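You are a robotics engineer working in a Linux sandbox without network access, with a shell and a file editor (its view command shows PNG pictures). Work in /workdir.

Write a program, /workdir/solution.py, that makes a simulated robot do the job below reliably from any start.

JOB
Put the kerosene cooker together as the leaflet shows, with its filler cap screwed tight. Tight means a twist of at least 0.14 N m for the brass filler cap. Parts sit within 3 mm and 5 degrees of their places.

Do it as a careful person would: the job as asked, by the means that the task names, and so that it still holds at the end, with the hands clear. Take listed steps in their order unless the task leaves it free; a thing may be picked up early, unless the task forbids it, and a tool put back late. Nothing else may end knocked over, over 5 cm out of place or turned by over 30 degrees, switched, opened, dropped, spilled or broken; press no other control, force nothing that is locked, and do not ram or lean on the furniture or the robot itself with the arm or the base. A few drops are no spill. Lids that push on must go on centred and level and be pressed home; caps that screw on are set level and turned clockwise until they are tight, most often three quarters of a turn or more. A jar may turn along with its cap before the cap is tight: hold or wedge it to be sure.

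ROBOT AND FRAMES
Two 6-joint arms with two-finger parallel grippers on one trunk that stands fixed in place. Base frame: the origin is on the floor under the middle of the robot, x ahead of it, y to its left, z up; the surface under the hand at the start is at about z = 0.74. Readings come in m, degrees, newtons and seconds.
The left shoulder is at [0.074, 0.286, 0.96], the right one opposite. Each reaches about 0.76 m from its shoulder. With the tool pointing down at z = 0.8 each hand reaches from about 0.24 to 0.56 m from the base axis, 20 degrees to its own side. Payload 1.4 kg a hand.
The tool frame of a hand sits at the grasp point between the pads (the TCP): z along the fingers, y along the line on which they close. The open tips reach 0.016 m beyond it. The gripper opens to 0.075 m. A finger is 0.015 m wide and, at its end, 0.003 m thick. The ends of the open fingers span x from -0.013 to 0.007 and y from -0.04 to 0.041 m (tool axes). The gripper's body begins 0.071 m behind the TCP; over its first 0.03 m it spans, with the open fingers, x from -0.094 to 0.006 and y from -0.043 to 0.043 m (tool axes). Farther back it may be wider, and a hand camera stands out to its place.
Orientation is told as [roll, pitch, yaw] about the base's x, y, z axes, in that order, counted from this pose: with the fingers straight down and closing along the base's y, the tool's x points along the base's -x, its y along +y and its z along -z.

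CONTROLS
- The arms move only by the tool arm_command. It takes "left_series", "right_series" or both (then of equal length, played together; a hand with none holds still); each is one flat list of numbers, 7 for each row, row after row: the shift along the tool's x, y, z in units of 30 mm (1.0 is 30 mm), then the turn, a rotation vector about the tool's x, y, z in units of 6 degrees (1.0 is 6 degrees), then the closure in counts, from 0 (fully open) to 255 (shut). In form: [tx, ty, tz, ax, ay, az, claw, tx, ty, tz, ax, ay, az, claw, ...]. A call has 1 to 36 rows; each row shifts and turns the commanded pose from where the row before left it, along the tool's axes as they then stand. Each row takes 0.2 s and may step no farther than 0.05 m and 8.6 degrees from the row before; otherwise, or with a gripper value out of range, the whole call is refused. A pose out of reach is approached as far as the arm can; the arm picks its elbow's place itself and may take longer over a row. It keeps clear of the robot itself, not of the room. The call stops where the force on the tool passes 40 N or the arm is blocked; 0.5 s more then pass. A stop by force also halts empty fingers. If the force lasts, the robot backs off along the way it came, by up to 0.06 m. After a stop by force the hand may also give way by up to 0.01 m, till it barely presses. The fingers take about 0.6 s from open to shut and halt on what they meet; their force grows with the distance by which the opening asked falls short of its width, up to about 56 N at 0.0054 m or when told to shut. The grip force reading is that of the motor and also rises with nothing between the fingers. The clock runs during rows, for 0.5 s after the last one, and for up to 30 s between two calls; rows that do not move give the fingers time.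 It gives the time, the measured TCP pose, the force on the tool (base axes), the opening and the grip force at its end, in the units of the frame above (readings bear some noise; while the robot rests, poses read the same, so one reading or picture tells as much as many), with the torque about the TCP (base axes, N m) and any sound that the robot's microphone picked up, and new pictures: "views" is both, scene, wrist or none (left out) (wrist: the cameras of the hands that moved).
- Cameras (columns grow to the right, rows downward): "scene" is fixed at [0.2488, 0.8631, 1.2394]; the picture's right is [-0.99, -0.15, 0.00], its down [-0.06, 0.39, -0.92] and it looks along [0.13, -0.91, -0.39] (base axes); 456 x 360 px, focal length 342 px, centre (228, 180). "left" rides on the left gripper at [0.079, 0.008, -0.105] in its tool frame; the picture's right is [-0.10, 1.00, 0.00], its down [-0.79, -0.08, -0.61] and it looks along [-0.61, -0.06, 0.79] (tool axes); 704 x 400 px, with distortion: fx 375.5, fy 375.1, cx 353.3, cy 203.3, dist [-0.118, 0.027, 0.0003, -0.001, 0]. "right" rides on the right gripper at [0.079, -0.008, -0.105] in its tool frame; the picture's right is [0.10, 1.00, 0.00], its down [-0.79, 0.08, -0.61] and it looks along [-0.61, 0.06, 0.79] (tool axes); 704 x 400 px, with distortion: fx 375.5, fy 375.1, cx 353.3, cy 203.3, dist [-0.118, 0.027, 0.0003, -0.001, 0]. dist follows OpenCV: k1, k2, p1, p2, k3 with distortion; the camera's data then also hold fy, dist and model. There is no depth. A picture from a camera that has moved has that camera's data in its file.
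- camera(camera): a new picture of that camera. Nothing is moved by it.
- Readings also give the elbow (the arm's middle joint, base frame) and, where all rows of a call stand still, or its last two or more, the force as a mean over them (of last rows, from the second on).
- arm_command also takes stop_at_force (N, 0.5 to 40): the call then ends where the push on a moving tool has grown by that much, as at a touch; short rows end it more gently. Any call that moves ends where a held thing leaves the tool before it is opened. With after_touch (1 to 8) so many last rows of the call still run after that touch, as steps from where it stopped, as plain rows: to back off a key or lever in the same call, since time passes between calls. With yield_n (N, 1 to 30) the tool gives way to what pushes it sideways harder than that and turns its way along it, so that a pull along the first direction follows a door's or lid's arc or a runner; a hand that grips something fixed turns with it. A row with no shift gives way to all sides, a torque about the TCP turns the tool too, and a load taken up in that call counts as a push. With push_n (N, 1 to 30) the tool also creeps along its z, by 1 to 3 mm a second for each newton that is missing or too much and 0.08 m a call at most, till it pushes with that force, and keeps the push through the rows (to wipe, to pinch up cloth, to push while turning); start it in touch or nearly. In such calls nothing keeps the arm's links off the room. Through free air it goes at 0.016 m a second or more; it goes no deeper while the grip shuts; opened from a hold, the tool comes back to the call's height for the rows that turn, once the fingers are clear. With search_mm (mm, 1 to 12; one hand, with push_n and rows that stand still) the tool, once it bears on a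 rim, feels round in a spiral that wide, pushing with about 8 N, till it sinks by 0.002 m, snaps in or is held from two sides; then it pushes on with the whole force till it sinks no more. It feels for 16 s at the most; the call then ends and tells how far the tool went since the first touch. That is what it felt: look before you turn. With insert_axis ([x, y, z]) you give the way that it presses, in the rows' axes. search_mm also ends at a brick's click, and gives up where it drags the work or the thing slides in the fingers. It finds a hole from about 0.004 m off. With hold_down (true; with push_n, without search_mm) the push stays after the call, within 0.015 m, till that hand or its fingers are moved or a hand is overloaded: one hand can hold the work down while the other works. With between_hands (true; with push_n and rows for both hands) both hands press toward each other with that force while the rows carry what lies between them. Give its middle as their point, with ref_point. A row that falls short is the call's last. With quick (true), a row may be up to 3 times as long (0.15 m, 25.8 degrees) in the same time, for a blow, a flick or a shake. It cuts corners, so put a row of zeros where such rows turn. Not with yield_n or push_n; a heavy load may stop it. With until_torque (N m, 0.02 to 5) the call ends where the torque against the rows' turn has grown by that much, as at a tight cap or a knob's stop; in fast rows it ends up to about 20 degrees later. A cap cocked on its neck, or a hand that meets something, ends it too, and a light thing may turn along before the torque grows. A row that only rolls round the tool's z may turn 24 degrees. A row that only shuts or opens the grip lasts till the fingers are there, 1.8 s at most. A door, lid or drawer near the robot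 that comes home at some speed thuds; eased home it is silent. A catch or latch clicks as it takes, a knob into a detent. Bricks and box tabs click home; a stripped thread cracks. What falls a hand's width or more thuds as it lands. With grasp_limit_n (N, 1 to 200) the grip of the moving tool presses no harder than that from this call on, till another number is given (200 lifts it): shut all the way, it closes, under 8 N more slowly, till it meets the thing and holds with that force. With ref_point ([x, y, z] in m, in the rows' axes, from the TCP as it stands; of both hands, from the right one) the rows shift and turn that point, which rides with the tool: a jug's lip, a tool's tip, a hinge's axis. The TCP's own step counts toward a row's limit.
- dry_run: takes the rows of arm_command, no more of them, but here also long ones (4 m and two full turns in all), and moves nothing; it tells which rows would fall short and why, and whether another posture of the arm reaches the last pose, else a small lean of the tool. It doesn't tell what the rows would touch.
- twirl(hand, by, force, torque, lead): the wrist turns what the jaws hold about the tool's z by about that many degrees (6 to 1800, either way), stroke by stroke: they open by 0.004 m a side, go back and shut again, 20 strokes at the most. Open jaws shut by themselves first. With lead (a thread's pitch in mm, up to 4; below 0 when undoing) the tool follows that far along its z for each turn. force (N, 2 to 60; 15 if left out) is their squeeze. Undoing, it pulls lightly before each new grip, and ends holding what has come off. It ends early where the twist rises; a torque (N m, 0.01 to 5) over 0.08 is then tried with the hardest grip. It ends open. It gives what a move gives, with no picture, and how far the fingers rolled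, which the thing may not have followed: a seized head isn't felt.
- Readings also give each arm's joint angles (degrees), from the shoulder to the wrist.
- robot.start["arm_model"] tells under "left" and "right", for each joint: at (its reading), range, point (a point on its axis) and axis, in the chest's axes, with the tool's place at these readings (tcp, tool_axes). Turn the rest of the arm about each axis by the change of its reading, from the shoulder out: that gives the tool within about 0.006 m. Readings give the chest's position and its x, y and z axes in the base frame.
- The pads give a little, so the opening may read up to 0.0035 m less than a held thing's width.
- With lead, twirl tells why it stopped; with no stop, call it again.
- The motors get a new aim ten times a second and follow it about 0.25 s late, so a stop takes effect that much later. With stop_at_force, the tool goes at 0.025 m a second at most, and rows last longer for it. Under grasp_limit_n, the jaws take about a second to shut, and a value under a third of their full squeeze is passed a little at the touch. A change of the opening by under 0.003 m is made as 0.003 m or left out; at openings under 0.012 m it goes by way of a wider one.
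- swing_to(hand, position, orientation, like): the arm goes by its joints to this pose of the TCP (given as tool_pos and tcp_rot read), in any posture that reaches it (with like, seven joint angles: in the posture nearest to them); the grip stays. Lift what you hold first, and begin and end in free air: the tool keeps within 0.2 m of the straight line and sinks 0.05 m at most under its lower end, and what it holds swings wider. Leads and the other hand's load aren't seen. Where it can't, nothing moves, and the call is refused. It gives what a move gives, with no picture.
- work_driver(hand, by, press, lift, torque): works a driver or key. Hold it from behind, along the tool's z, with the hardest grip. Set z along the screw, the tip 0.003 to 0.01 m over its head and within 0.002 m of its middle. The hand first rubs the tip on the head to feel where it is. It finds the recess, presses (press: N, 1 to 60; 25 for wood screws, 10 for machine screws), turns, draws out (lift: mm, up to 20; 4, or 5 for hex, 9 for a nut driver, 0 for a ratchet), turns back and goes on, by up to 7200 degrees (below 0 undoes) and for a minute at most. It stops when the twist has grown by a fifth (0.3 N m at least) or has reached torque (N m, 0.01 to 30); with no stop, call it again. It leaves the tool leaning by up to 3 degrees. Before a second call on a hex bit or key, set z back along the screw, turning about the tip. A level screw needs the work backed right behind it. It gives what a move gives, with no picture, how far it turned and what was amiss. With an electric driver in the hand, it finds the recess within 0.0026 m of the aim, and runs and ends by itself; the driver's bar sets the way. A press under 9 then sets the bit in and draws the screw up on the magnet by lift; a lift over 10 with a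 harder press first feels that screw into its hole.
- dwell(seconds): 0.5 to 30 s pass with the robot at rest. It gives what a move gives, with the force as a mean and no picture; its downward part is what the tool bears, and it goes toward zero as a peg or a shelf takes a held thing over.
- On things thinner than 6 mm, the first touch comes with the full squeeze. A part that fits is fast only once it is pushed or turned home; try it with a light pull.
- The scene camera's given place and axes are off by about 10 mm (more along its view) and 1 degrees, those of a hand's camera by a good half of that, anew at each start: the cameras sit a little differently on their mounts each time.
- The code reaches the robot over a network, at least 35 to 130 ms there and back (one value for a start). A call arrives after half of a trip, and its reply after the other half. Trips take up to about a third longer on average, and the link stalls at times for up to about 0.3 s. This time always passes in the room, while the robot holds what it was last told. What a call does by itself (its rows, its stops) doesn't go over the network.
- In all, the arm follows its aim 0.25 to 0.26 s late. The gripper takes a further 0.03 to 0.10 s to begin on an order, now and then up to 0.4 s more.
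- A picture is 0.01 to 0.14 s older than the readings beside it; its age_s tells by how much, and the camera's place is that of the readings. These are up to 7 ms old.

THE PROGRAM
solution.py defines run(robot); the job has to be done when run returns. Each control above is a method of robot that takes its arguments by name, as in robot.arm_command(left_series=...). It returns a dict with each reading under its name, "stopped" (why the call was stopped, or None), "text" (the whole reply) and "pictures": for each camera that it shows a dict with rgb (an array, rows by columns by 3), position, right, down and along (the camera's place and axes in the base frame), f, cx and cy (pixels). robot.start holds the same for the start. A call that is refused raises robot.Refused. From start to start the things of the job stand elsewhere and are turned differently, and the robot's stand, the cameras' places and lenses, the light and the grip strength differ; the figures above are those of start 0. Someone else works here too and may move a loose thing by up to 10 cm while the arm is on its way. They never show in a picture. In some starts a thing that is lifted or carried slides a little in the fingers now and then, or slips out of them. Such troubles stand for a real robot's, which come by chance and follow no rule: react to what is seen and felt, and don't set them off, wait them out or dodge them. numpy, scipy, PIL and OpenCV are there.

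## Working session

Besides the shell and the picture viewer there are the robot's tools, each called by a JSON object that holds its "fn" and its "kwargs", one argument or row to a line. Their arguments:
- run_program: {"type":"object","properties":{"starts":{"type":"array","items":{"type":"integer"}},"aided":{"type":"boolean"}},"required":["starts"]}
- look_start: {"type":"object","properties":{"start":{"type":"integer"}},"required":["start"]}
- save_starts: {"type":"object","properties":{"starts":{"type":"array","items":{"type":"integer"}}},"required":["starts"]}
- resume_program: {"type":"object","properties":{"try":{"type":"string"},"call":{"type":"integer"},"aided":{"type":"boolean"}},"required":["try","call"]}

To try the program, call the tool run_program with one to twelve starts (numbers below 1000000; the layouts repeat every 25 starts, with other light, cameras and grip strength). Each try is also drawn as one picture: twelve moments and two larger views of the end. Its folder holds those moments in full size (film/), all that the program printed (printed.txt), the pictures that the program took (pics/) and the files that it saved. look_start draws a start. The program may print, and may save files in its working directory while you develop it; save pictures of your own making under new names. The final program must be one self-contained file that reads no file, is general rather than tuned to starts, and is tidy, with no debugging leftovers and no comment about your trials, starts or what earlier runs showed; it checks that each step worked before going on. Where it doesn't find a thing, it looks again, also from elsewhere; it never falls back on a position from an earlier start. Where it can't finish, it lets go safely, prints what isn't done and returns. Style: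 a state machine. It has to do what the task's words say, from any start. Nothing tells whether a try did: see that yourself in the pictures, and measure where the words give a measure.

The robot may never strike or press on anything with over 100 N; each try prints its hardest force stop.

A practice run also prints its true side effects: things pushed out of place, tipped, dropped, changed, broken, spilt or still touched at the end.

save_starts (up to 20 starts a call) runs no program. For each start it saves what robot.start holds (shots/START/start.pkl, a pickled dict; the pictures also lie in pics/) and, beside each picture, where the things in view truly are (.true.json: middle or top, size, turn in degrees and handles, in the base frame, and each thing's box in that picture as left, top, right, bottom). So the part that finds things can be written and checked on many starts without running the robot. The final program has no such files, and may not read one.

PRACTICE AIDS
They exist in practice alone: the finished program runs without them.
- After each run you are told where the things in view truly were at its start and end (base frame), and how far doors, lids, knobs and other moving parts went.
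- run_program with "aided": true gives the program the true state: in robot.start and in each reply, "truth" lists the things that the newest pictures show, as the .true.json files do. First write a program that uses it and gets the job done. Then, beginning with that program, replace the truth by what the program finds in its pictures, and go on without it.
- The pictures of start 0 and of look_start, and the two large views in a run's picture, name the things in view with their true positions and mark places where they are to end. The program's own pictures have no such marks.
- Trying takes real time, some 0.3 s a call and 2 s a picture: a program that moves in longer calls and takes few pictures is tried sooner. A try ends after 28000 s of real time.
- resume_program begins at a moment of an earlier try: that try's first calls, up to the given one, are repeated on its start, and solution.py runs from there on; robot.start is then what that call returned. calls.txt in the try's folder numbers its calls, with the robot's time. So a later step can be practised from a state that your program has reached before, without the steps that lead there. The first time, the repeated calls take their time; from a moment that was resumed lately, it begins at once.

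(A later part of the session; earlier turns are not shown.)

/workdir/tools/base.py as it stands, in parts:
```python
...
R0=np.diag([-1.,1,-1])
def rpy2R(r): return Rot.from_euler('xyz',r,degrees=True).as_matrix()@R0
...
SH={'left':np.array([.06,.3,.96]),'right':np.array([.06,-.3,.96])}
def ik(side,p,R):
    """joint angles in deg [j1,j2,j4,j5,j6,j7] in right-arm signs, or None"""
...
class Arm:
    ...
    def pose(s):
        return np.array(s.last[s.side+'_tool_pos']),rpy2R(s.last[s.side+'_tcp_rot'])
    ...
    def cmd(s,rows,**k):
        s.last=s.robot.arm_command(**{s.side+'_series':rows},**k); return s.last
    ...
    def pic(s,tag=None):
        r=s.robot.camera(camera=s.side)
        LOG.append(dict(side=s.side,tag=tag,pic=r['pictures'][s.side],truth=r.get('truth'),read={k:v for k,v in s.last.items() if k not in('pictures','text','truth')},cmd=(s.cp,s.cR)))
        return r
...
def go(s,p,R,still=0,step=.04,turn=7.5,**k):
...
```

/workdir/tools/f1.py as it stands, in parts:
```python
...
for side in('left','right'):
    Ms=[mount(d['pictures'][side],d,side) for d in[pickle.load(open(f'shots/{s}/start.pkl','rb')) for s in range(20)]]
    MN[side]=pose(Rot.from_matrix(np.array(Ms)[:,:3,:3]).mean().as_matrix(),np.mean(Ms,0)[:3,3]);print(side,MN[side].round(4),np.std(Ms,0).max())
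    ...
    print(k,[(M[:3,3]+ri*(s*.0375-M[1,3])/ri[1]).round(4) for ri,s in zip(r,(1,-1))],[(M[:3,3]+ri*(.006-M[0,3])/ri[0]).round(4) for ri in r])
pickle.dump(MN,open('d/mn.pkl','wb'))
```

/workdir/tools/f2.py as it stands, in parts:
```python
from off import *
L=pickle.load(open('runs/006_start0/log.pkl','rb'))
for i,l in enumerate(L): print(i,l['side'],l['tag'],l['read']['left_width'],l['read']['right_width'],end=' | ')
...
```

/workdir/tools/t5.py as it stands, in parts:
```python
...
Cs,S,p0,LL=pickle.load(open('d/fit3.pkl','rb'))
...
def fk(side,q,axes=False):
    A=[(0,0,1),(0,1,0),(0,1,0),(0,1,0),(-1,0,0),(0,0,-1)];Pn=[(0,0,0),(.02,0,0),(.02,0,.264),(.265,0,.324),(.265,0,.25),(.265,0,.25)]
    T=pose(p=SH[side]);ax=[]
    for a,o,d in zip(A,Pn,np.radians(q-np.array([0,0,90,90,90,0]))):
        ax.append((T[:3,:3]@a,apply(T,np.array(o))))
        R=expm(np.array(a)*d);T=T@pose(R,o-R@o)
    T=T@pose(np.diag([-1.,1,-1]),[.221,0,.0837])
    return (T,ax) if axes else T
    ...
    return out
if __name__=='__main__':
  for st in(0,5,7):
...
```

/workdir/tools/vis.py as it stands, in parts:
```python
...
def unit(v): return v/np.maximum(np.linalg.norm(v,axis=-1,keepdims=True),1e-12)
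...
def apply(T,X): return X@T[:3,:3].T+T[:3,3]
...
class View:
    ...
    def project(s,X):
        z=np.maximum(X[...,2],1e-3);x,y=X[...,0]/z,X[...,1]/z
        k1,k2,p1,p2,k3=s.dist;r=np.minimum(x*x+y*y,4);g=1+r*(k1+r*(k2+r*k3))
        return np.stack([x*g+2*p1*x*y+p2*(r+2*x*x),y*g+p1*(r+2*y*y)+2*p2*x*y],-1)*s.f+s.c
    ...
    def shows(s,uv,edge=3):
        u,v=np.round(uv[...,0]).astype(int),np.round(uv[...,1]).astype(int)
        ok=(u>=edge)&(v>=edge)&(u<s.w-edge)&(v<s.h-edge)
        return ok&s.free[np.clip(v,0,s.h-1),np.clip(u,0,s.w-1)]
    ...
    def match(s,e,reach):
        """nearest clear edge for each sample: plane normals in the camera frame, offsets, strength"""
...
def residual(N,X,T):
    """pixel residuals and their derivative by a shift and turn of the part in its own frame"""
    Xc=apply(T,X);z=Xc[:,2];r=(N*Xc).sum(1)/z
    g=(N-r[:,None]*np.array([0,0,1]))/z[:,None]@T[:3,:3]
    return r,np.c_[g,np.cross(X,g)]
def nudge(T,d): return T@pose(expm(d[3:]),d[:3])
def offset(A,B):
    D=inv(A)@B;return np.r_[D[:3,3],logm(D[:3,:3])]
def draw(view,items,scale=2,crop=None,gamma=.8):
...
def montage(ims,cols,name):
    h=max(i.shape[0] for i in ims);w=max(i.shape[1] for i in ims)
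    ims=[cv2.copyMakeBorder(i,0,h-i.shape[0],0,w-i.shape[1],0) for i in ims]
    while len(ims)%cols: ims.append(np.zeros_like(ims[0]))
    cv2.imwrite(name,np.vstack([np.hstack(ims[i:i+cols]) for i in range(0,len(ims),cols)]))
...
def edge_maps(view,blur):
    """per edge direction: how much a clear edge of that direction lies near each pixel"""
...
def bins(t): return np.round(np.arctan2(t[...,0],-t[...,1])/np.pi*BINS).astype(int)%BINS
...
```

View /workdir/v/a.png

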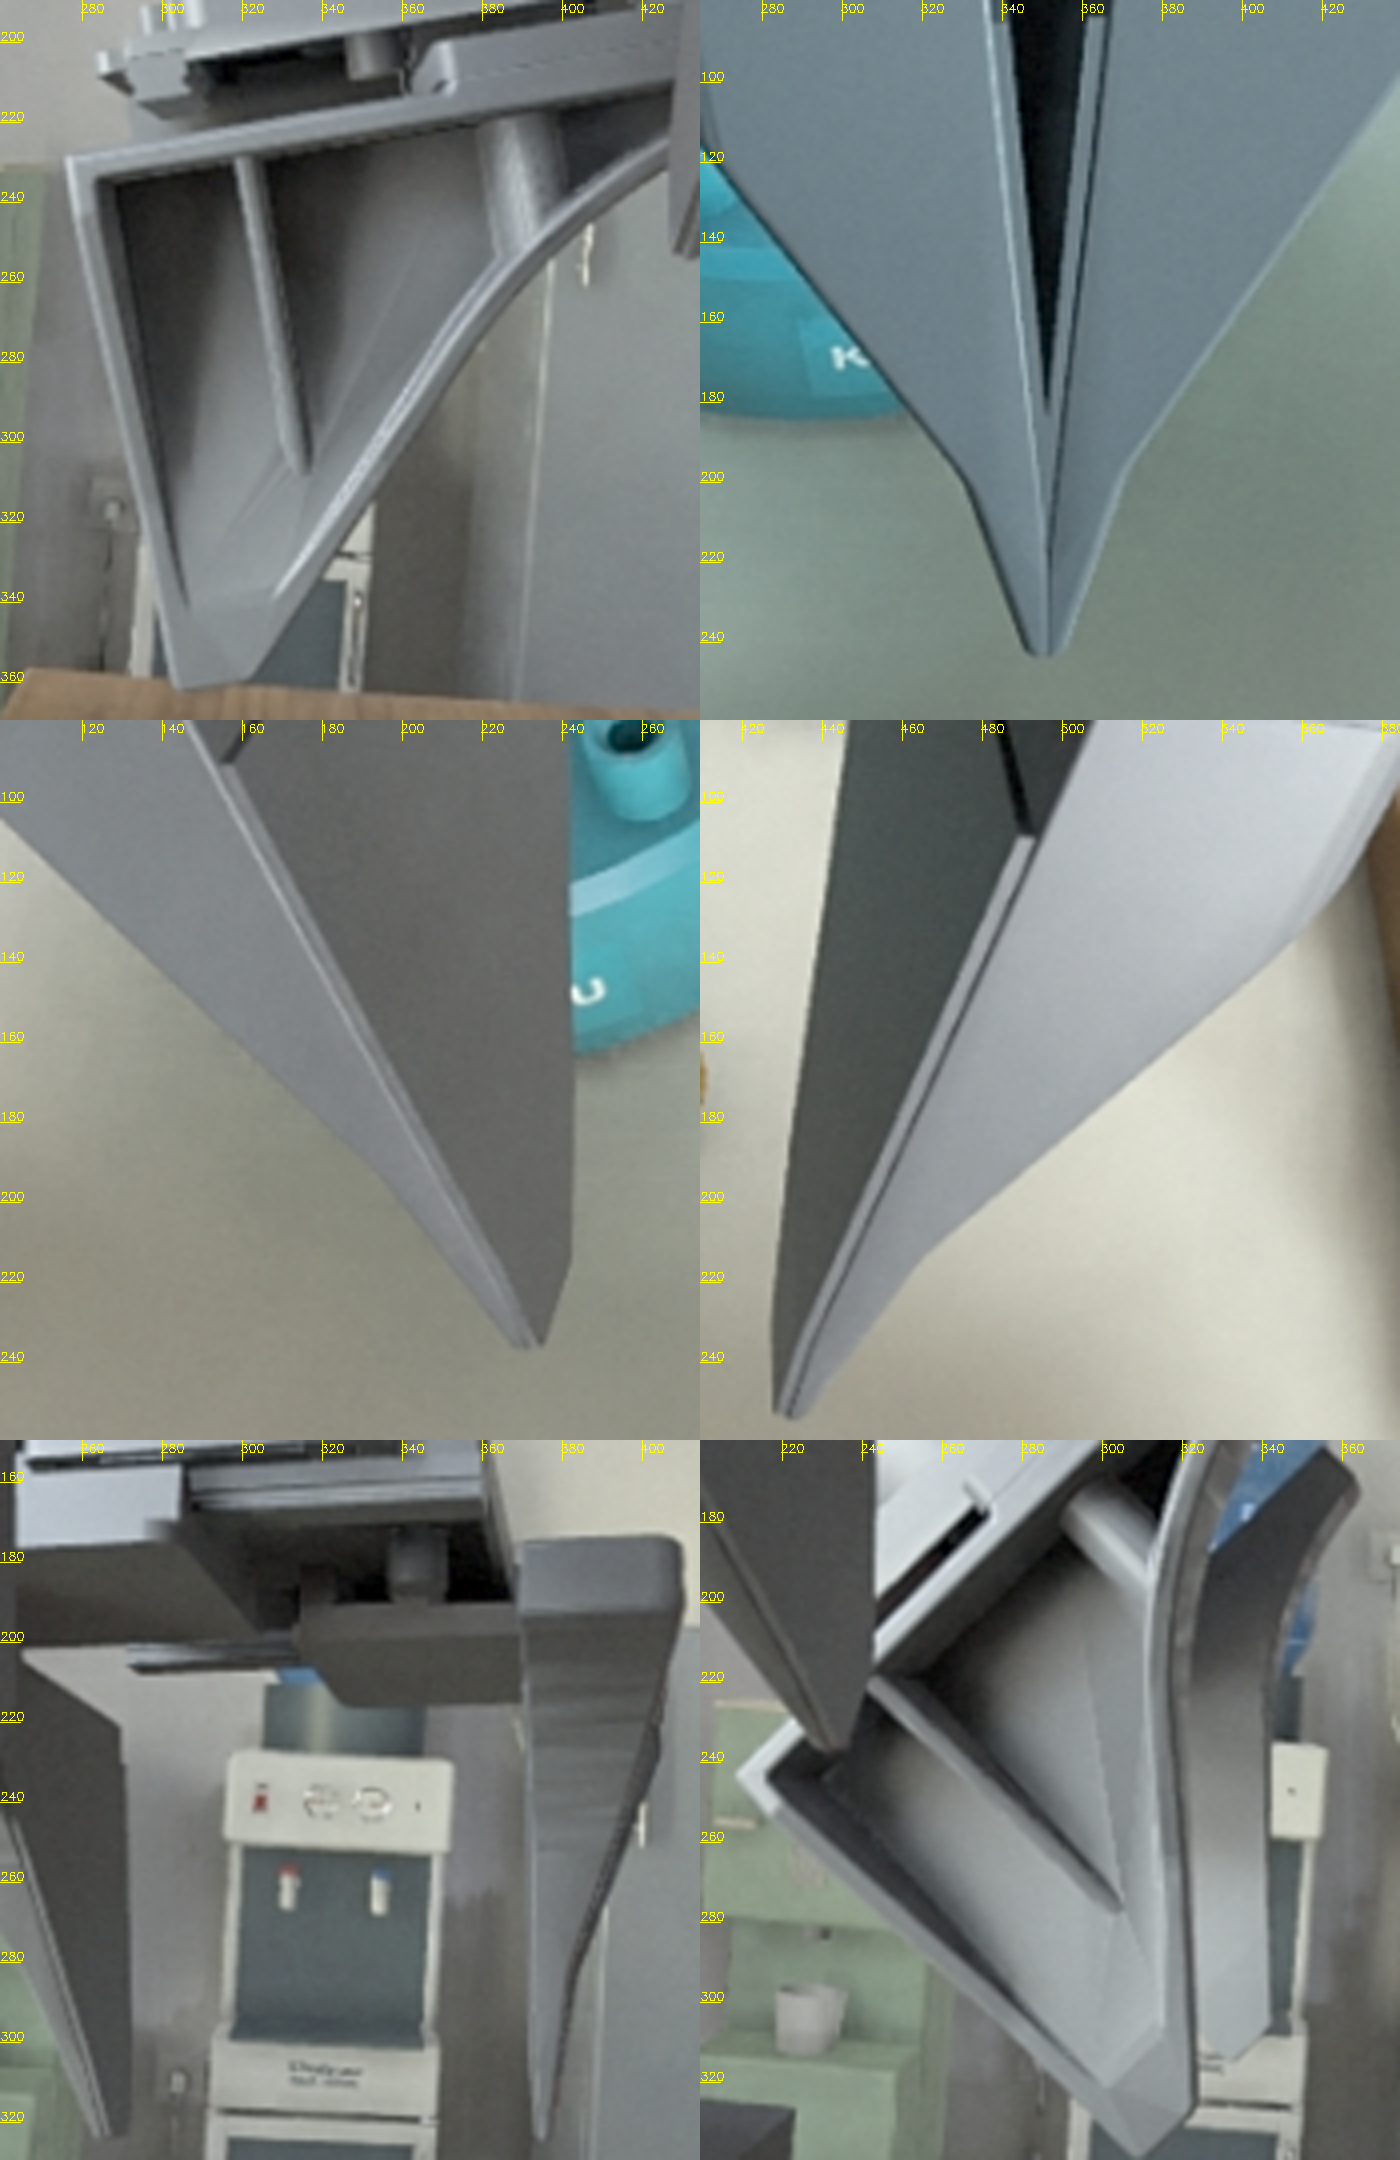

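View /workdir/v/b.png

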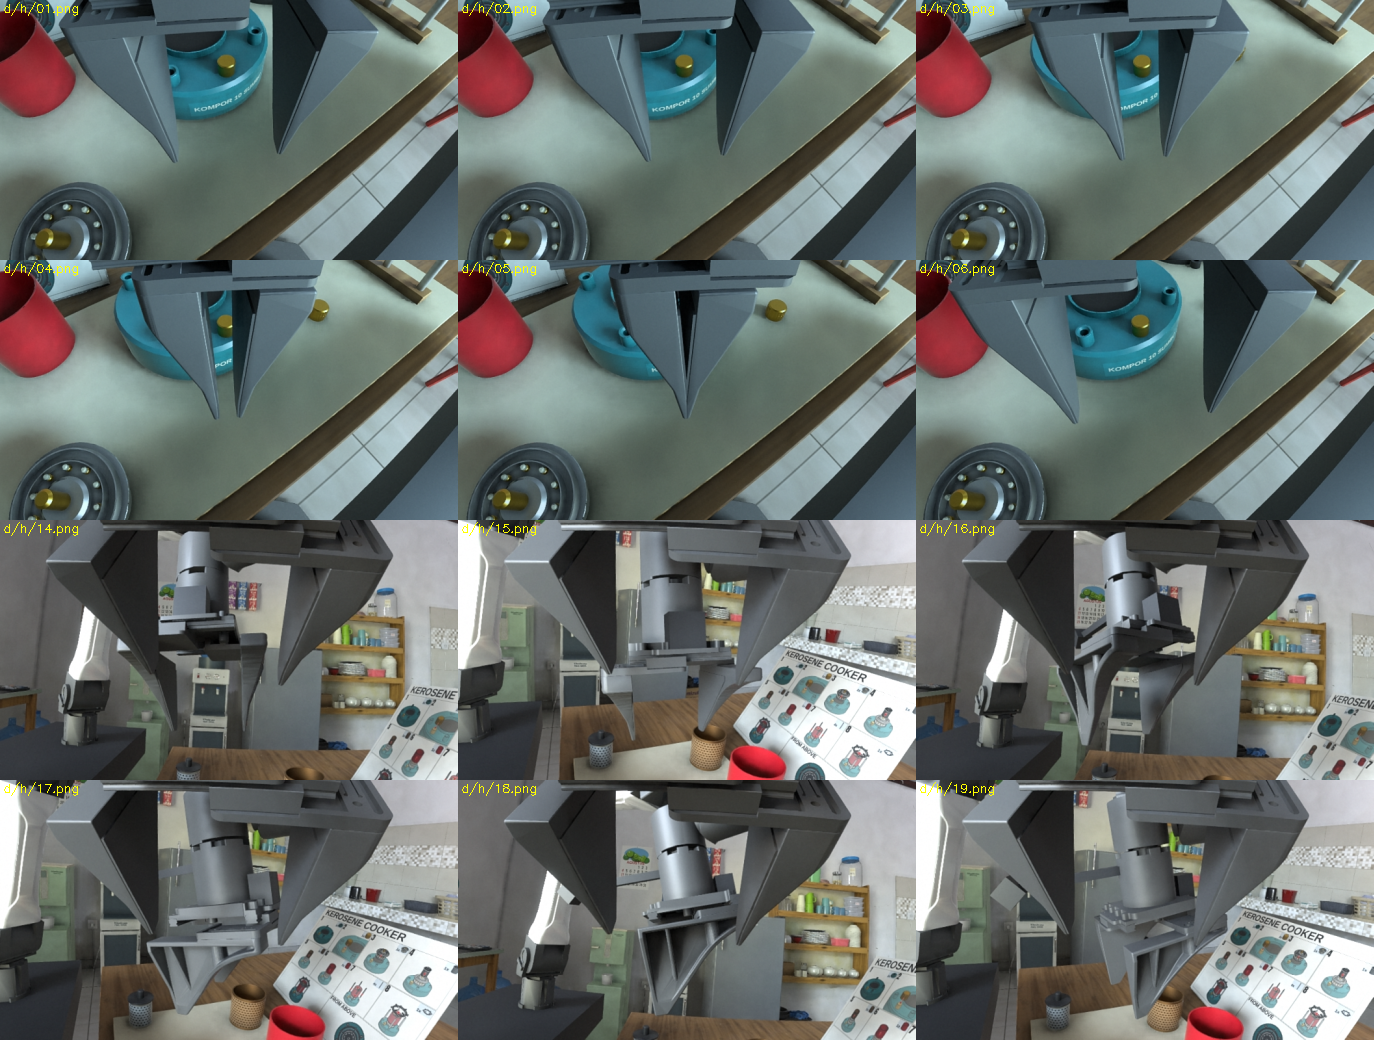

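```bash
cd /workdir; export OMP_NUM_THREADS=1; cat > tools/f3.py <<'E'
from off import *
from base import rpy2R
MN=pickle.load(open('d/mn.pkl','rb'))
L=pickle.load(open('runs/006_start0/log.pkl','rb'))
# vertices: x, y beyond half width, z (mm)
Vx=np.array([[6,0,16],[6,3,16],[-5,0,16],[6,7,-10],[6,4,-53],[6,24,-51],[-40,2,-21.]])
E=[(1,3,0),(3,5,0),(0,4,0),(2,6,1),(0,2,1)]
def samples(V,w,eye):
    K=[]
    for s in(1,-1):
        for a,b,inner in E:
            if inner and s*eye[1]>w/2-.008: continue
            n=max(4,int(np.linalg.norm(V[a]-V[b])/1.5))
            K+=[(a,b,l,s) for l in np.linspace(.1,.9,n)]
    return np.array(K)
def pts(V,K,w):
    a,b=K[:,0].astype(int),K[:,1].astype(int)
    X=(V[a]+(V[b]-V[a])*K[:,2:3])/1e3;X[:,1]=(X[:,1]+w/2)*K[:,3];T=V[b]-V[a];T[:,1]*=K[:,3]
    return X,unit(T)
def outl(v,V,w,W):
    K=samples(V,w,inv(W)[:3,3]);X,T=pts(V,K,w);uv=v.project(apply(W,X));k=v.shows(uv);K,X,T,uv=K[k],X[k],T[k],uv[k]
    return dict(key=K,X=X,uv=uv,t=unit(v.project(apply(W,X+1e-4*T))-uv))
G=[]
for s in range(20):
    d=pickle.load(open(f'shots/{s}/start.pkl','rb'))
    for side in('left','right'):
        vs=[(View(d['pictures'][side]),d[side+'_width'])]
        if s==0: vs+=[(View(l['pic']),l['read'][side+'_width']) for l in L[:14] if l['side']==side]
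        G.append([side,vs,inv(MN[side])])
def fit(g,V,reaches):
    W=g[2];W0=inv(MN[g[0]])
    for reach in reaches:
        M=[]
        for v,w in g[1]:
            e=outl(v,V,w,W);N,off,ww=v.match(e,reach);M.append((N,e['X'],ww))
        N,X,w=[np.concatenate([m[i] for m in M]) for i in range(3)]
        for it in range(4):
            r,J=residual(N,X,W);ww=w/(1+(r/(.25*reach))**2)
            W=nudge(W,-np.linalg.solve(J.T@(J*ww[:,None])+np.diag([1e5]*3+[1e4]*3),J.T@(ww*r)))
    return W,(w*(abs(r)<1)).mean()
def init(g,V):
    v,w=g[1][0];best=[]
    for dz in np.arange(-.015,.0151,.003):
      for dx in np.arange(-.015,.0151,.003):
       for dy in np.arange(-.012,.0121,.003):
        W=inv(MN[g[0]])@pose(p=[dx,dy,dz]);e=outl(v,V,w,W);u=np.round(e['uv']).astype(int)
        best.append((edge_maps(v,4.)[bins(e['t']),u[:,1],u[:,0]].sum(),len(best),W))
    best.sort(reverse=True)
    R=[fit([g[0],g[1][:1],b[2]],V,(12,8,5,3)) for b in best[:6]]
    return max(R,key=lambda r:r[1])
if __name__=='__main__':
  for rnd in range(3):
    if rnd in(0,1):
        for g in G: g[2],q=init(g,Vx)
    for reach in(6,5,4,3,3,2.5,2.5,2):
        n=Vx.size;H=np.eye(n)*.3;gr=np.zeros(n);back=[];Q=[]
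        for g in G:
            A,Jc,R,Wt=[],[],[],[]
            for v,w in g[1]:
                e=outl(v,Vx,w,g[2]);N,off,ww=v.match(e,reach);r,J=residual(N,e['X'],g[2]);K=e['key']
                a=np.zeros((len(r),len(Vx),3));j=J[:,:3]/1e3;j[:,1]*=K[:,3];i=np.arange(len(r))
                a[i,K[:,0].astype(int)]+=j*(1-K[:,2:3]);a[i,K[:,1].astype(int)]+=j*K[:,2:3]
                A.append(a.reshape(len(r),-1));Jc.append(J);R.append(r);Wt.append(ww/(1+(r/(.25*reach))**2)*.5)
            A,Jc,R,Wt=map(np.concatenate,(A,Jc,R,Wt));Q.append((Wt*2*(abs(R)<1)).mean())
            # prior on the mount, about the camera
            C=inv(g[2]);d=offset(MN[g[0]],C);Ad=np.zeros((6,6));Rc,pc=g[2][:3,:3],g[2][:3,3]
            sk=np.array([[0,-pc[2],pc[1]],[pc[2],0,-pc[0]],[-pc[1],pc[0],0]]);Ad[:3,:3]=Ad[3:,3:]=-Rc;Ad[:3,3:]=-sk@Rc
            Pi=np.diag([1/.004**2]*3+[1/.008**2]*3)
            Hi=np.linalg.inv(Jc.T@(Jc*Wt[:,None])+Ad.T@Pi@Ad);B=A.T@(Jc*Wt[:,None]);gc=Jc.T@(Wt*R)+Ad.T@Pi@d
            H+=A.T@(A*Wt[:,None])-B@Hi@B.T;gr+=A.T@(Wt*R)-B@Hi@gc;back.append((Hi,B,gc))
        d=-np.linalg.solve(H,gr);Vx+=d.reshape(-1,3)
        for g,(Hi,B,gc) in zip(G,back): g[2]=nudge(g[2],-Hi@(gc+B.T@d))
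    print(Vx.round(2),np.round(Q,2))
  D=np.array([np.r_[(inv(g[2])[:3,3]-MN[g[0]][:3,3])*1e3,np.degrees(offset(MN[g[0]],inv(g[2]))[3:])] for g in G]);print(D.round(1)[:10],D.mean(0),D.std(0))
  pickle.dump((Vx,[g[2] for g in G]),open('d/fing.pkl','wb'))
  ims=[]
  for g,k in((G[0],0),(G[0],4),(G[1],0),(G[7],0)):
    v,w=g[1][k];e=outl(v,Vx,w,g[2]);N,off,ww=v.match(e,3);ok=(ww>0)&(abs(off)<1)
    ims.append(draw(v,[(e['uv'][ok],(0,255,0)),(e['uv'][~ok],(255,0,255))],1.4,(760,380)))
  montage(ims,2,'v/a.png')
E
time python3 tools/f3.py
```

```text
[[  5.18  -0.24  14.55]
 [  6.2    2.39  16.09]
 [ -6.89  -0.51  12.54]
 [  6.86   7.01 -13.1 ]
 [  5.58   3.82 -50.9 ]
 [  7.18  21.73 -49.23]
 [-38.5    1.3  -21.34]] [0.58 0.6  0.55 0.56 0.41 0.7  0.53 0.67 0.54 0.56 0.6  0.63 0.55 0.44 0.64 0.58 0.57 0.4  0.6  0.66 0.52 0.55 0.63 0.72 0.57 0.52 0.55 0.73 0.52 0.58 0.65 0.67 0.59 0.76 0.64 0.74 0.39 0.64 0.62
 0.61]
[[  6.    -0.7   13.26]
 [  6.1    2.53  16.3 ]
 [ -7.47  -0.24  13.21]
 [  6.47   7.34 -12.59]
 [  5.91   3.05 -48.69]
 [  6.71  21.39 -46.86]
 [-37.29   1.05 -21.4 ]] [0.48 0.67 0.52 0.67 0.49 0.65 0.53 0.65 0.65 0.77 0.61 0.73 0.55 0.68 0.74 0.8  0.51 0.63 0.64 0.76 0.61 0.78 0.73 0.81 0.68 0.74 0.49 0.82 0.56 0.84 0.66 0.62 0.62 0.8  0.71 0.74 0.52 0.81 0.67
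 0.76]
[[  5.9   -0.66  13.44]
 [  5.93   2.63  16.47]
 [ -7.57  -0.19  13.41]
 [  6.07   7.61 -12.14]
 [  6.17   2.79 -47.65]
 [  7.06  20.38 -45.43]
 [-36.91   1.03 -20.91]] [0.6  0.69 0.54 0.66 0.51 0.68 0.55 0.69 0.62 0.79 0.64 0.79 0.55 0.74 0.72 0.8  0.6  0.68 0.66 0.78 0.62 0.81 0.74 0.81 0.68 0.78 0.55 0.83 0.6  0.84 0.71 0.78 0.64 0.83 0.71 0.8  0.54 0.81 0.66
 0.8 ]
[[-1.9 -0.8 -0.5 -0.4  0.1 -0.1]
 [-1.1 -7.7 -3.8 -0.3  0.2  0. ]
 [-1.  -5.2  1.9  0.2  0.3  0. ]
 [-5.7 -1.1  1.5  0.   0.5  0.1]
 [-4.9 -4.8  6.4  0.4  0.1 -0.3]
 [ 4.6 -2.4 -2.8 -0.1  0.7 -0.3]
 [ 0.2 -2.9 -1.8 -0.3  0.5 -0. ]
 [ 1.1  3.2 -0.1  0.   0.6  0.3]
 [ 0.3  1.9  0.6  0.2  0.1 -0. ]
 [-0.4  2.2 -3.8  0.   0.5 -0.3]] [ 0.014 -0.089 -0.047  0.002  0.318 -0.089] [4.371 3.775 5.318 0.291 0.262 0.25 ]
real	0m40.147s
user	0m39.195s
sys	0m0.877s
```

View /workdir/v/a.png

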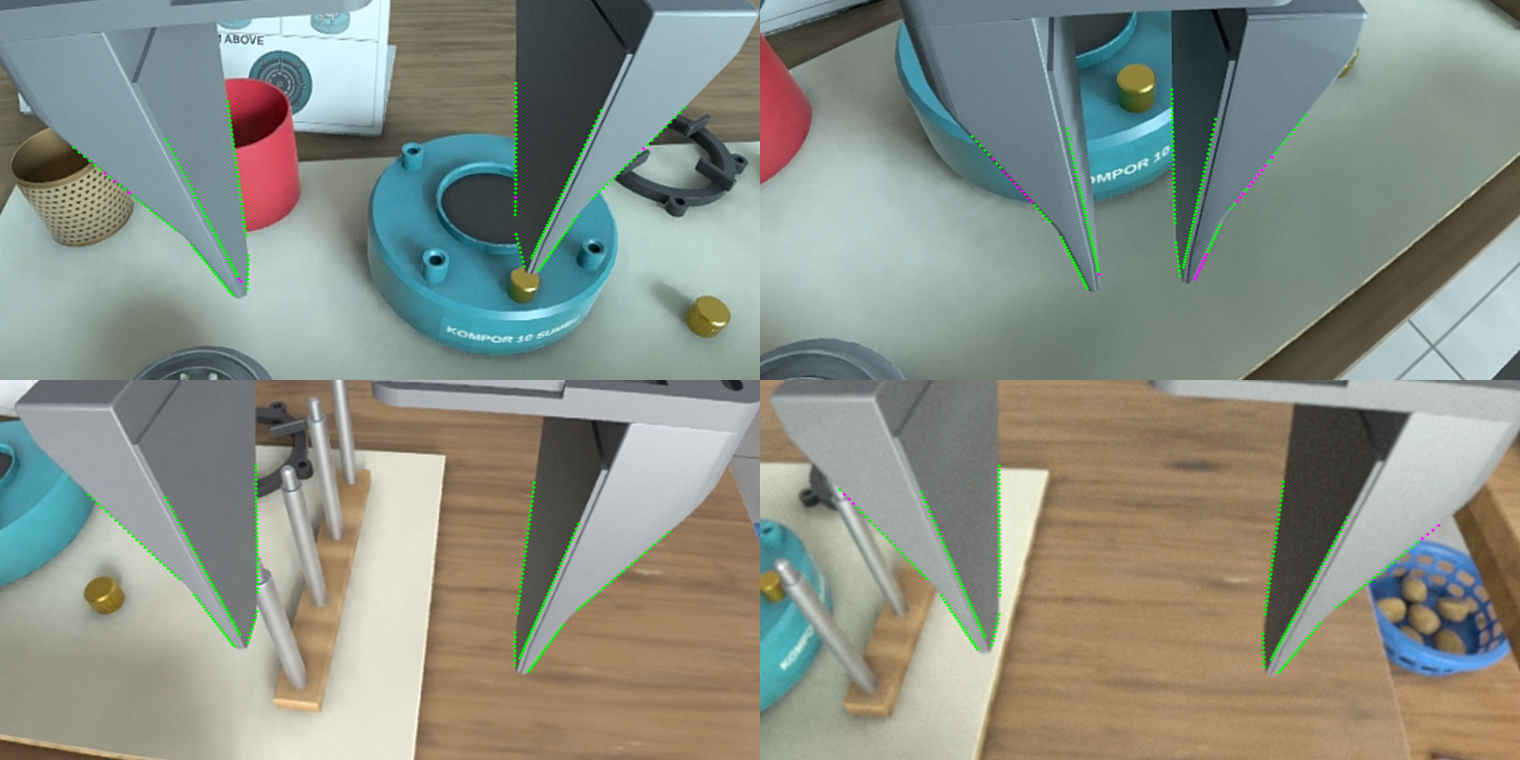

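```bash
cd /workdir; export OMP_NUM_THREADS=1; cat > tools/t6.py <<'E'
from off import *
from base import rpy2R,ik,SH
from t5 import fk
for st in(0,5,7):
  L=pickle.load(open(f'runs/005_start{st}/log.pkl','rb'))
  for side in('left','right'):
    Q=[];Cq=[]
    for l in L:
        if l['side']!=side: continue
        Q.append(ik(side,np.array(l['read'][side+'_tool_pos']),rpy2R(l['read'][side+'_tcp_rot'])));Cq.append(ik(side,*l['cmd']))
    Q=np.array(Q);Cq=np.array(Cq);S=(Cq-Q)[1:];D=np.diff(Cq,axis=0)
    tau=[]
    for q in Q[1:]:
        T,ax=fk(side,q,True);com=apply(T,np.array([-.04,0,-.13]));tau.append([np.cross(com-o,[0,0,-1])@a for a,o in ax])
    tau=np.array(tau);out=[]
    for j in range(6):
        k=abs(D[:,j])>3;A=np.c_[np.sign(D[k,j]),np.ones(k.sum()),tau[k,j]]
        x=np.linalg.solve(A.T@A+np.diag([0,1e-3,1e-4]),A.T@S[k,j]);out.append('b%.2f c%.2f g%.1f sd%.2f'%(*x,(A@x-S[k,j]).std()))
    print(st,side,' | '.join(out))
    if st==0 and side=='left': print(np.c_[D,S].round(2))
E
python3 tools/t6.py; tail -30 runs/005_start0/printed.txt | cut -c1-220; ls runs/005_start0; head -5 runs/005_start0/calls.txt | cut -c1-300
```

```text
0 left b0.25 c0.01 g0.0 sd0.10 | b0.39 c-1.95 g5.1 sd0.54 | b0.22 c-3.27 g12.3 sd0.72 | b0.16 c0.02 g0.7 sd0.45 | b0.48 c-0.03 g-2.5 sd0.19 | b0.36 c-0.01 g2.3 sd0.16
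[[  15.75  -16.26   12.5    -2.01   22.22  129.5     0.32   -1.07    0.52    0.44    0.3     0.23]
 [ -11.69    2.7     0.58    3.76  -12.34  -51.9    -0.28    0.62   -0.01    0.28   -0.58   -0.31]
 [  18.6    13.99  -14.39   -0.21   24.51   74.71    0.21    0.23    0.93   -0.49    0.58    0.34]
 [ -35.48   -5.47   11.68   -6.09  -45.57 -144.26   -0.21    0.79   -0.55    0.54   -0.48   -0.4 ]
 [  29.25   -7.22   18.94  -21.17   42.31  131.13    0.23    0.75   -0.57    0.2     0.34    0.11]
 [  13.87  -16.26   27.57  -11.7     8.3     3.8     0.24   -0.52    0.59   -0.37    0.66    0.6 ]
 [  -8.52   23.74  -52.34   39.26  -17.89  -11.34   -0.4     0.51    1.19   -0.49   -0.66   -0.72]
 [   1.34    4.21    4.16   -8.53   13.57   26.23    0.47    0.6    -0.09   -0.56    0.56    0.46]
 [  -8.11  -50.64   77.26  -57.8   -12.88  -60.29   -0.38   -0.86    0.74    0.13   -0.53   -0.43]
 [ -30.1    39.24  -58.     47.24  -40.51 -100.56   -0.12    0.77   -0.72    0.28   -0.43   -0.11]
 [   6.29  -43.17   61.39  -46.61    9.31   51.18    0.34   -0.23   -0.05    0.17    0.52    0.29]
 [  39.35   19.06  -30.22   27.93   46.12   66.07    0.09    0.85   -1.26    0.75    0.58    0.41]
 [ -10.51   27.96  -53.34   39.36  -16.08   31.49   -0.3     1.06   -1.06    0.68   -0.42    0.14]
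 [   1.    -31.03   53.74  -38.2     4.39  -42.54    0.02   -1.05    0.65   -0.25   -0.21   -0.32]
 [  -7.28   19.33  -20.41    7.36   -7.34  -12.2    -0.17    0.5     0.     -0.33   -0.49   -0.41]
 [   3.14  -21.73   33.9   -28.03    7.6    16.62    0.35   -1.1     1.18   -0.94    0.63    0.37]
 [ -11.59   41.25  -65.86   40.31  -16.89  -28.34   -0.18    0.97   -0.47    0.18   -0.5    -0.19]
 [ -18.34  -46.14   62.2   -27.92  -24.05  -61.84   -0.23   -0.82    0.67    0.7    -0.68   -0.27]
 [  45.76   -2.33    8.64   -1.37   49.55   90.83    0.48    0.12    0.12   -0.2     0.81    0.73]
 [ -27.38   30.4   -37.06    7.88  -26.96  -46.61   -0.2     0.22    0.41   -0.17   -0.5    -0.38]
 [   2.04  -11.95   12.53    0.08    4.67   23.24    0.19   -1.48    1.59    0.1     0.38    0.31]
 [   8.76    2.43   -2.83   -1.41   10.21    0.98    0.14    0.24    0.21   -0.79    0.71    0.31]
 [  -0.31   -0.99    4.53   -3.4    -0.89    0.25   -0.15   -0.63    0.68   -0.7    -0.14    0.17]
 [ -16.92   25.81  -41.24   28.46  -23.86  -76.85   -0.21    0.89   -0.82    0.42   -0.43   -0.48]
 [  37.35   -9.26    4.15    9.99   36.8   132.79    0.16    0.57   -0.75    0.32    0.23    0.24]]
0 right b0.24 c0.08 g0.0 sd0.17 | b0.59 c0.28 g-0.8 sd0.30 | b0.60 c2.73 g-10.5 sd0.32 | b0.09 c0.24 g-6.3 sd0.30 | b0.17 c0.06 g-30.4 sd0.26 | b0.42 c0.08 g0.7 sd0.19
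5 left b0.23 c0.04 g0.0 sd0.13 | b0.57 c-0.16 g1.1 sd0.35 | b0.35 c-4.17 g14.6 sd0.40 | b0.11 c0.35 g-12.4 sd0.36 | b0.24 c0.01 g-13.1 sd0.25 | b0.42 c-0.08 g-0.5 sd0.14
5 right b0.16 c-0.02 g0.0 sd0.10 | b0.52 c-0.89 g2.4 sd0.45 | b0.30 c-3.30 g12.0 sd0.36 | b0.20 c0.16 g-7.1 sd0.25 | b0.37 c-0.06 g2.4 sd0.23 | b0.39 c0.07 g-2.7 sd0.15
7 left b0.24 c0.02 g0.0 sd0.12 | b0.58 c-0.29 g1.6 sd0.36 | b0.28 c-5.89 g20.8 sd0.45 | b0.16 c0.18 g0.8 sd0.29 | b0.25 c-0.03 g-12.0 sd0.32 | b0.42 c0.02 g2.1 sd0.21
7 right b0.20 c0.13 g0.0 sd0.12 | b0.60 c0.38 g-0.8 sd0.48 | b0.45 c6.00 g-20.6 sd0.56 | b0.20 c0.01 g-0.0 sd0.41 | b0.31 c0.04 g-8.8 sd0.18 | b0.51 c0.04 g-3.7 sd0.15
right cmd [ 0.3746 -0.1209  0.9   ] [  0.  -20.   30.1] err [-0.5  1.5  0.1] [ 0.3  0.3 -0.1] [2.2, 0.9, 0.2] [29.7, 13.4, 0.0, 107.8, 38.8, 89.6, -0.1] None 173.7
right cmd [ 0.3746 -0.1219  0.9   ] [  0.  -20.   30.1] err [-0.5  2.3  0.1] [ 0.3  0.3 -0.1] [1.0, 2.0, 1.4] [29.7, 13.4, 0.0, 107.8, 38.8, 89.6, -0.1] None 174.5
right cmd [ 0.3746 -0.1229  0.9   ] [  0.  -20.   30.1] err [-0.3  2.2 -0.2] [ 0.1  0.3 -0.2] [0.0, 1.1, 0.8] [29.5, 13.4, 0.0, 107.9, 38.8, 89.6, -0.3] None 175.3
right cmd [ 0.3746 -0.1219  0.9   ] [  0.  -20.   30.1] err [-0.3  1.2 -0.2] [ 0.1  0.3 -0.2] [0.9, 1.5, 0.5] [29.5, 13.4, 0.0, 107.9, 38.8, 89.6, -0.3] None 176.1
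right cmd [ 0.3746 -0.1209  0.9   ] [  0.  -20.   30.1] err [-0.6  0.9 -0.3] [ 0.2  0.2 -0.1] [1.1, 0.1, 0.0] [29.6, 13.4, 0.0, 108.0, 38.7, 89.6, -0.2] None 176.9
right cmd [ 0.3746 -0.1199  0.9   ] [  0.  -20.   30.1] err [-0.9  0.4 -0.3] [ 0.2  0.2 -0.1] [-0.1, 0.2, -0.3] [29.7, 13.4, 0.0, 107.9, 38.8, 89.6, -0.2] None 177.8
right cmd [ 0.3746 -0.1189  0.9   ] [  0.  -20.   30.1] err [-0.8 -0.7 -0.2] [0.2 0.2 0. ] [0.7, -0.1, 0.0] [29.8, 13.4, 0.0, 108.0, 38.8, 89.6, -0.2] None 178.7
right cmd [ 0.3746 -0.1179  0.9   ] [  0.  -20.   30.1] err [-0.7 -1.8 -0.3] [0.2 0.2 0. ] [-1.0, 0.2, -0.3] [29.8, 13.4, 0.0, 107.9, 38.8, 89.6, -0.2] None 179.6
right cmd [ 0.3746 -0.1179  0.901 ] [  0.  -20.   30.1] err [-0.7 -1.8 -1.2] [0.2 0.2 0. ] [-0.7, -0.3, -0.3] [29.7, 13.4, 0.0, 107.9, 38.8, 89.6, -0.2] None 180.4
right cmd [ 0.3746 -0.1179  0.902 ] [  0.  -20.   30.1] err [-0.7 -1.7 -2.2] [0.2 0.2 0. ] [0.5, 0.3, -0.1] [29.7, 13.4, 0.0, 107.9, 38.8, 89.6, -0.2] None 181.3
right cmd [ 0.3746 -0.1179  0.903 ] [  0.  -20.   30.1] err [-1.  -1.6 -3.1] [0.1 0.3 0. ] [-0.5, 0.1, -1.2] [29.8, 13.4, 0.0, 107.9, 38.8, 89.6, -0.2] None 182.4
right cmd [ 0.3746 -0.1179  0.904 ] [  0.  -20.   30.1] err [-1.6 -1.3 -4. ] [0.1 0.4 0. ] [-0.1, 0.0, -1.4] [29.9, 13.4, 0.0, 107.9, 39.0, 89.6, -0.2] None 183.3
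right cmd [ 0.3746 -0.1179  0.905 ] [  0.  -20.   30.1] err [-1.5 -1.4 -5.1] [0.1 0.4 0. ] [-0.9, -0.7, -0.6] [29.8, 13.4, 0.0, 107.9, 39.0, 89.6, -0.2] None 184.2
right cmd [ 0.3746 -0.1179  0.904 ] [  0.  -20.   30.1] err [-1.5 -1.4 -4. ] [0.1 0.3 0. ] [0.1, -0.4, -0.8] [29.8, 13.4, 0.0, 107.9, 39.0, 89.6, -0.2] None 185.1
right cmd [ 0.3746 -0.1179  0.903 ] [  0.  -20.   30.1] err [-1.2 -1.6 -3.1] [0.1 0.3 0. ] [-0.1, -0.6, 0.0] [29.8, 13.4, 0.0, 107.9, 39.0, 89.6, -0.2] None 185.8
right cmd [ 0.3746 -0.1179  0.902 ] [  0.  -20.   30.1] err [-1.4 -1.2 -2.1] [0.1 0.3 0. ] [0.6, -0.3, -0.5] [29.8, 13.4, 0.0, 107.9, 39.0, 89.6, -0.2] None 186.6
right cmd [ 0.3746 -0.1179  0.901 ] [  0.  -20.   30.1] err [-1.3 -1.4 -1.1] [0.1 0.3 0. ] [0.5, -1.6, -0.7] [29.8, 13.4, 0.0, 107.9, 38.9, 89.6, -0.2] None 187.4
right cmd [ 0.3746 -0.1179  0.9   ] [  0.  -20.   30.1] err [-1.3 -1.  -0.2] [0.1 0.3 0. ] [-0.1, 0.4, 0.9] [29.9, 13.4, 0.0, 107.9, 38.9, 89.6, -0.2] None 188.2
right cmd [ 0.3746 -0.1179  0.899 ] [  0.  -20.   30.1] err [-1.2 -1.2  0.9] [0.1 0.3 0. ] [0.6, 0.7, 1.0] [29.8, 13.4, 0.0, 107.9, 38.9, 89.6, -0.2] None 189.0
right cmd [ 0.3746 -0.1179  0.898 ] [  0.  -20.   30.1] err [-0.7 -1.   1.7] [0.2 0.1 0. ] [-0.2, 0.0, 0.3] [29.8, 13.4, 0.0, 107.9, 38.7, 89.6, -0.2] None 189.8
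right cmd [ 0.3746 -0.1179  0.897 ] [  0.  -20.   30.1] err [ 0.6 -0.1  2.8] [ 0.4 -0.1  0. ] [0.7, 0.4, 1.0] [29.9, 13.4, 0.0, 108.0, 38.3, 89.6, -0.2] None 190.5
right cmd [ 0.3746 -0.1179  0.896 ] [  0.  -20.   30.1] err [ 0.5 -0.2  3.8] [ 0.4 -0.1  0. ] [0.7, -0.6, 0.7] [29.8, 13.4, 0.0, 108.0, 38.3, 89.6, -0.2] None 191.3
right cmd [ 0.3746 -0.1179  0.895 ] [  0.  -20.   30.1] err [ 0.5 -0.2  4.7] [ 0.4 -0.1  0. ] [0.2, 0.9, 0.6] [29.8, 13.4, 0.0, 108.0, 38.3, 89.6, -0.2] None 192.1
right cmd [ 0.3746 -0.1179  0.896 ] [  0.  -20.   30.1] err [ 0.5 -0.2  3.7] [ 0.4 -0.1  0. ] [0.8, -0.3, 0.6] [29.8, 13.4, 0.0, 108.0, 38.3, 89.6, -0.2] None 192.9
right cmd [ 0.3746 -0.1179  0.897 ] [  0.  -20.   30.1] err [ 0.5 -0.2  2.6] [ 0.4 -0.1  0. ] [-0.4, -0.9, -0.6] [29.8, 13.4, 0.0, 108.0, 38.3, 89.6, -0.2] None 193.8
right cmd [ 0.3746 -0.1179  0.898 ] [  0.  -20.   30.1] err [ 0.4 -0.1  1.7] [ 0.4 -0.1  0. ] [1.4, -0.1, 0.1] [29.9, 13.4, 0.0, 108.0, 38.3, 89.6, -0.2] None 194.6
right cmd [ 0.3746 -0.1179  0.899 ] [  0.  -20.   30.1] err [ 0.3 -0.   0.8] [ 0.4 -0.1  0.1] [0.2, -0.2, -0.4] [29.9, 13.4, 0.0, 108.0, 38.3, 89.6, -0.2] None 195.5
right cmd [ 0.3746 -0.1179  0.9   ] [  0.  -20.   30.1] err [ 0.6 -0.5 -0.3] [ 0.4 -0.1  0. ] [-1.0, 0.2, -0.7] [29.8, 13.4, 0.0, 108.0, 38.3, 89.6, -0.2] None 196.4
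right cmd [ 0.3746 -0.1179  0.98  ] [ -0.  -45.   30.1] err [ 1.  -0.7 -2.3] [-0.3  0.6 -0.2] [2.5, 1.0, 1.0] [29.9, -9.0, 0.0, 122.0, 22.7, 90.0, 0.0] None 197.8
right cmd [ 0.3  -0.42  1.  ] [  0. -10.   0.] err [-0.6  2.3 -0.1] [ 0.3 -0.2 -0. ] [-1.9, 1.1, -1.4] [-25.1, -0.7, 0.0, 99.9, 71.8, 85.5, -24.6] None 200.4
calls.txt
film
film.png
log.pkl
pics
printed.txt
solution.py
1 3.0 s arm_command
2 4.4 s arm_command
3 9.4 s arm_command
4 9.4 s camera
5 13.7 s arm_command
```

```bash
cd /workdir; export OMP_NUM_THREADS=1; cat tools/base.py > solution.py; cat >> solution.py <<'E'
def fk(side,q):
    A=[(0,0,1),(0,1,0),(0,1,0),(0,1,0),(-1,0,0),(0,0,-1)];Pn=[(0,0,0),(.02,0,0),(.02,0,.264),(.265,0,.324),(.265,0,.25),(.265,0,.25)]
    R=np.eye(3);p=SH[side].copy()
    for a,o,d in zip(A,Pn,np.radians(q-np.array([0,0,90,90,90,0]))):
        r=Rot.from_rotvec(np.array(a)*d).as_matrix();p=p+R@(o-r@o);R=R@r
    return p+R@[.221,0,.0837],R@R0
def run(robot):
    out=[]
    for side,tgt in(('right',[.40,-.25,.92]),('left',[.52,.15,.95])):
        a=Arm(robot,side);a.go(tgt,[0,-25,10 if side=='right' else -15])
        q0=ik(side,a.cp,a.cR)
        def step(q,n=1,still=0):
            p,R=fk(side,q);r=a.cmd(a.rows(a.cp,a.cR,p,R,n=n)+[0,0,0,0,0,0,0]*still);a.cp,a.cR=p,R
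            out.append((side,q-q0,ik(side,*a.pose())-q0,r[side+'_contact_force'],r['clock']))
        sg=np.array([1,1,-1,1,1,1])
        for v in list(np.arange(1,9)*.3)+list(np.arange(7,-9,-1)*.3)+list(np.arange(-7,1)*.3): step(q0+v*sg)
        for n in(1,3,6):
            for v in(4,0,-4,0): step(q0+v*sg*np.array([.5,.5,.5,1,.5,1]),n=n+1)
        for k in range(3):
            step(q0+sg*2,n=2)
            rows=[]
            for amp in ([-1.8,1.5,-1.2,1,-.8,.6,-.4,.2,0],[-1.4,-1.4,1.1,1.1,-.8,-.8,.5,.5,-.2,0],[-1.3,-1.3,1.1,1.1,-.9,-.9,.7,.7,-.5,-.5,.3,.3,0])[k]:
                p,R=fk(side,q0+amp*sg*np.array([.3,1,.9,.6,.6,.45]));rows+=a.rows(a.cp,a.cR,p,R,n=1);a.cp,a.cR=p,R
            r=a.cmd(rows);out.append((side,q0*0,ik(side,*a.pose())-q0,r[side+'_contact_force'],r['clock']))
        if side=='right':
            print(robot.dry_run(right_series=[0,0,1,0,0,0,0]));print(robot.dry_run(right_series=[0,0,15,0,0,0,0]));print(a.last['text'])
            a.go([.3,-.42,1.],[0,-10,0])
    pickle.dump(out,open('log.pkl','wb'))
E
```

```text
(no output)
```

{"fn": "run_program", "kwargs": {
  "starts": [0],
  "aided": true
}}

```text
start 0: the program ran to its end; ended at 115 s after 105 calls; force stops 0; side effects: none; picture: runs/007_start0/film.png
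truly, at the start (base frame, m): teal kerosene tank middle [0.44, -0.08, 0.787], turned -90.0 degrees; wick burner middle [0.297, 0.127, 0.791], turned -22.0 degrees; capped inner sleeve middle [0.286, 0.32, 0.791], turned -20.0 degrees; pierced outer sleeve middle [0.515, 0.26, 0.789], turned 37.0 degrees; red heat jacket middle [0.531, 0.119, 0.797], turned -168.0 degrees; cooker leg middle [0.295, -0.425, 0.827], turned -90.0 degrees; cooker leg middle [0.365, -0.425, 0.827], turned -90.0 degrees; cooker leg middle [0.435, -0.425, 0.827], turned -90.0 degrees; cooker leg middle [0.505, -0.425, 0.827], turned -90.0 degrees; black pan support middle [0.55, -0.297, 0.765], turned -62.0 degrees; brass filler cap middle [0.356, -0.239, 0.762], turned 10.0 degrees; cream work board middle [0.4, -0.08, 0.754], turned -90.0 degrees
truly, at the end (base frame, m): teal kerosene tank middle [0.44, -0.08, 0.787], turned -90.0 degrees; wick burner middle [0.297, 0.127, 0.791], turned -22.0 degrees; capped inner sleeve middle [0.286, 0.32, 0.791], turned -20.0 degrees; pierced outer sleeve middle [0.515, 0.26, 0.789], turned 37.0 degrees; red heat jacket middle [0.531, 0.119, 0.797], turned -168.0 degrees; cooker leg middle [0.295, -0.425, 0.827], turned -90.0 degrees; cooker leg middle [0.365, -0.425, 0.827], turned -90.0 degrees; cooker leg middle [0.435, -0.425, 0.827], turned -90.0 degrees; cooker leg middle [0.505, -0.425, 0.827], turned -90.0 degrees; black pan support middle [0.55, -0.297, 0.765], turned -62.0 degrees; brass filler cap middle [0.356, -0.239, 0.762], turned 10.0 degrees; kerosene cooker leaflet middle [0.749, 0.174, 0.873], turned -101.0 degrees; cream work board middle [0.4, -0.08, 0.754], turned -90.0 degrees
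ntre': [0.286, 0.32, 0.791], 'size': [0.054, 0.054, 0.078], 'yaw': -20.0, 'tilt': 0, 'foot_top_z': [0.752, 0.83]}, {'name': 'pierced outer sleeve', 'centre': [0.515, 0.26, 0.789], 'size': [0.077, 0.077, 0.074], 'yaw': 37.0, 'tilt': 0, 'foot_top_z': [0.752, 0.826]}, {'name': 'red heat jacket', 'centre': [0.531, 0.119, 0.797], 'size': [0.099, 0.099, 0.09], 'yaw': -168.0, 'tilt': 0, 'foot_top_z': [0.752, 0.842]}, {'name': 'cooker leg', 'centre': [0.295, -0.425, 0.827], 'size': [0.013, 0.013, 0.147], 'yaw': -90.0, 'tilt': 0, 'foot_top_z': [0.754, 0.901]}, {'name': 'cooker leg', 'centre': [0.365, -0.425, 0.827], 'size': [0.013, 0.013, 0.147], 'yaw': -90.0, 'tilt': 0, 'foot_top_z': [0.754, 0.901]}, {'name': 'cooker leg', 'centre': [0.435, -0.425, 0.827], 'size': [0.013, 0.013, 0.147], 'yaw': -90.0, 'tilt': 0, 'foot_top_z': [0.754, 0.901]}, {'name': 'cooker leg', 'centre': [0.505, -0.425, 0.827], 'size': [0.013, 0.013, 0.147], 'yaw': -90.0, 'tilt': 0, 'foot_top_z': [0.754, 0.901]}, {'name': 'black pan support', 'centre': [0.55, -0.297, 0.765], 'size': [0.152, 0.152, 0.026], 'yaw': -62.0, 'tilt': 0, 'foot_top_z': [0.752, 0.778]}, {'name': 'brass filler cap', 'centre': [0.356, -0.239, 0.762], 'size': [0.027, 0.027, 0.02], 'yaw': 10.0, 'tilt': 0, 'foot_top_z': [0.752, 0.772]}, {'name': 'cream work board', 'centre': [0.4, -0.08, 0.754], 'size': [0.86, 0.34, 0.028], 'yaw': -90.0, 'tilt': 0, 'foot_top_z': [0.74, 0.768]}], 'pictures': {}}
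clock: 56.3
left_tool_pos: [0.2694, 0.038, 0.9939]
left_tcp_rot: [0.7, -0.1, -0.2]
left_contact_force: [0.5, 0.0, -1.0]
left_moment: [0.03, 0.0, -0.02]
left_width: 0.075
left_grip_force: 0.0
left_joint angles: [46.2, 21.3, 0.0, 76.0, 83.1, 90.6, 46.0]
left_elbow: [0.1399, 0.2158, 1.2059]
right_tool_pos: [0.3997, -0.2496, 0.9196]
right_tcp_rot: [0.0, -24.9, 10.0]
right_contact_force: [0.4, -0.1, -0.1]
right_moment: [0.0, -0.02, -0.02]
right_width: 0.075
right_grip_force: 0.1
right_joint angles: [8.3, 4.1, 0.0, 115.1, 35.9, 89.3, -1.5]
right_elbow: [0.0989, -0.2942, 1.2229]
right joints allow a turn about the tool's z of: [120.0, -120.0]
chest position: [0.0, 0.0002, 0.9599]
chest axes: [[1.0, 0.0, 0.0], [0.0, 1.0, 0.0], [0.0, 0.0, 1.0]]
right cmd [ 0.3  -0.42  1.  ] [  0. -10.   0.] err [ 0.5 -0.6 -5.5] [ 0.2  1.  -0.2] [0.6, 1.2, 0.3] [-25.2, 0.6, 0.0, 99.8, 71.6, 86.0, -24.7] None 58.2
left cmd [0.52 0.15 0.95] [  0. -25. -15.] err [ 0.5 -0.2  7.1] [-0.1 -0.4  0.4] [-1.8, -0.1, -0.6] [18.3, 34.4, 0.0, 65.8, 54.4, 91.6, 3.4] None 60.4
```

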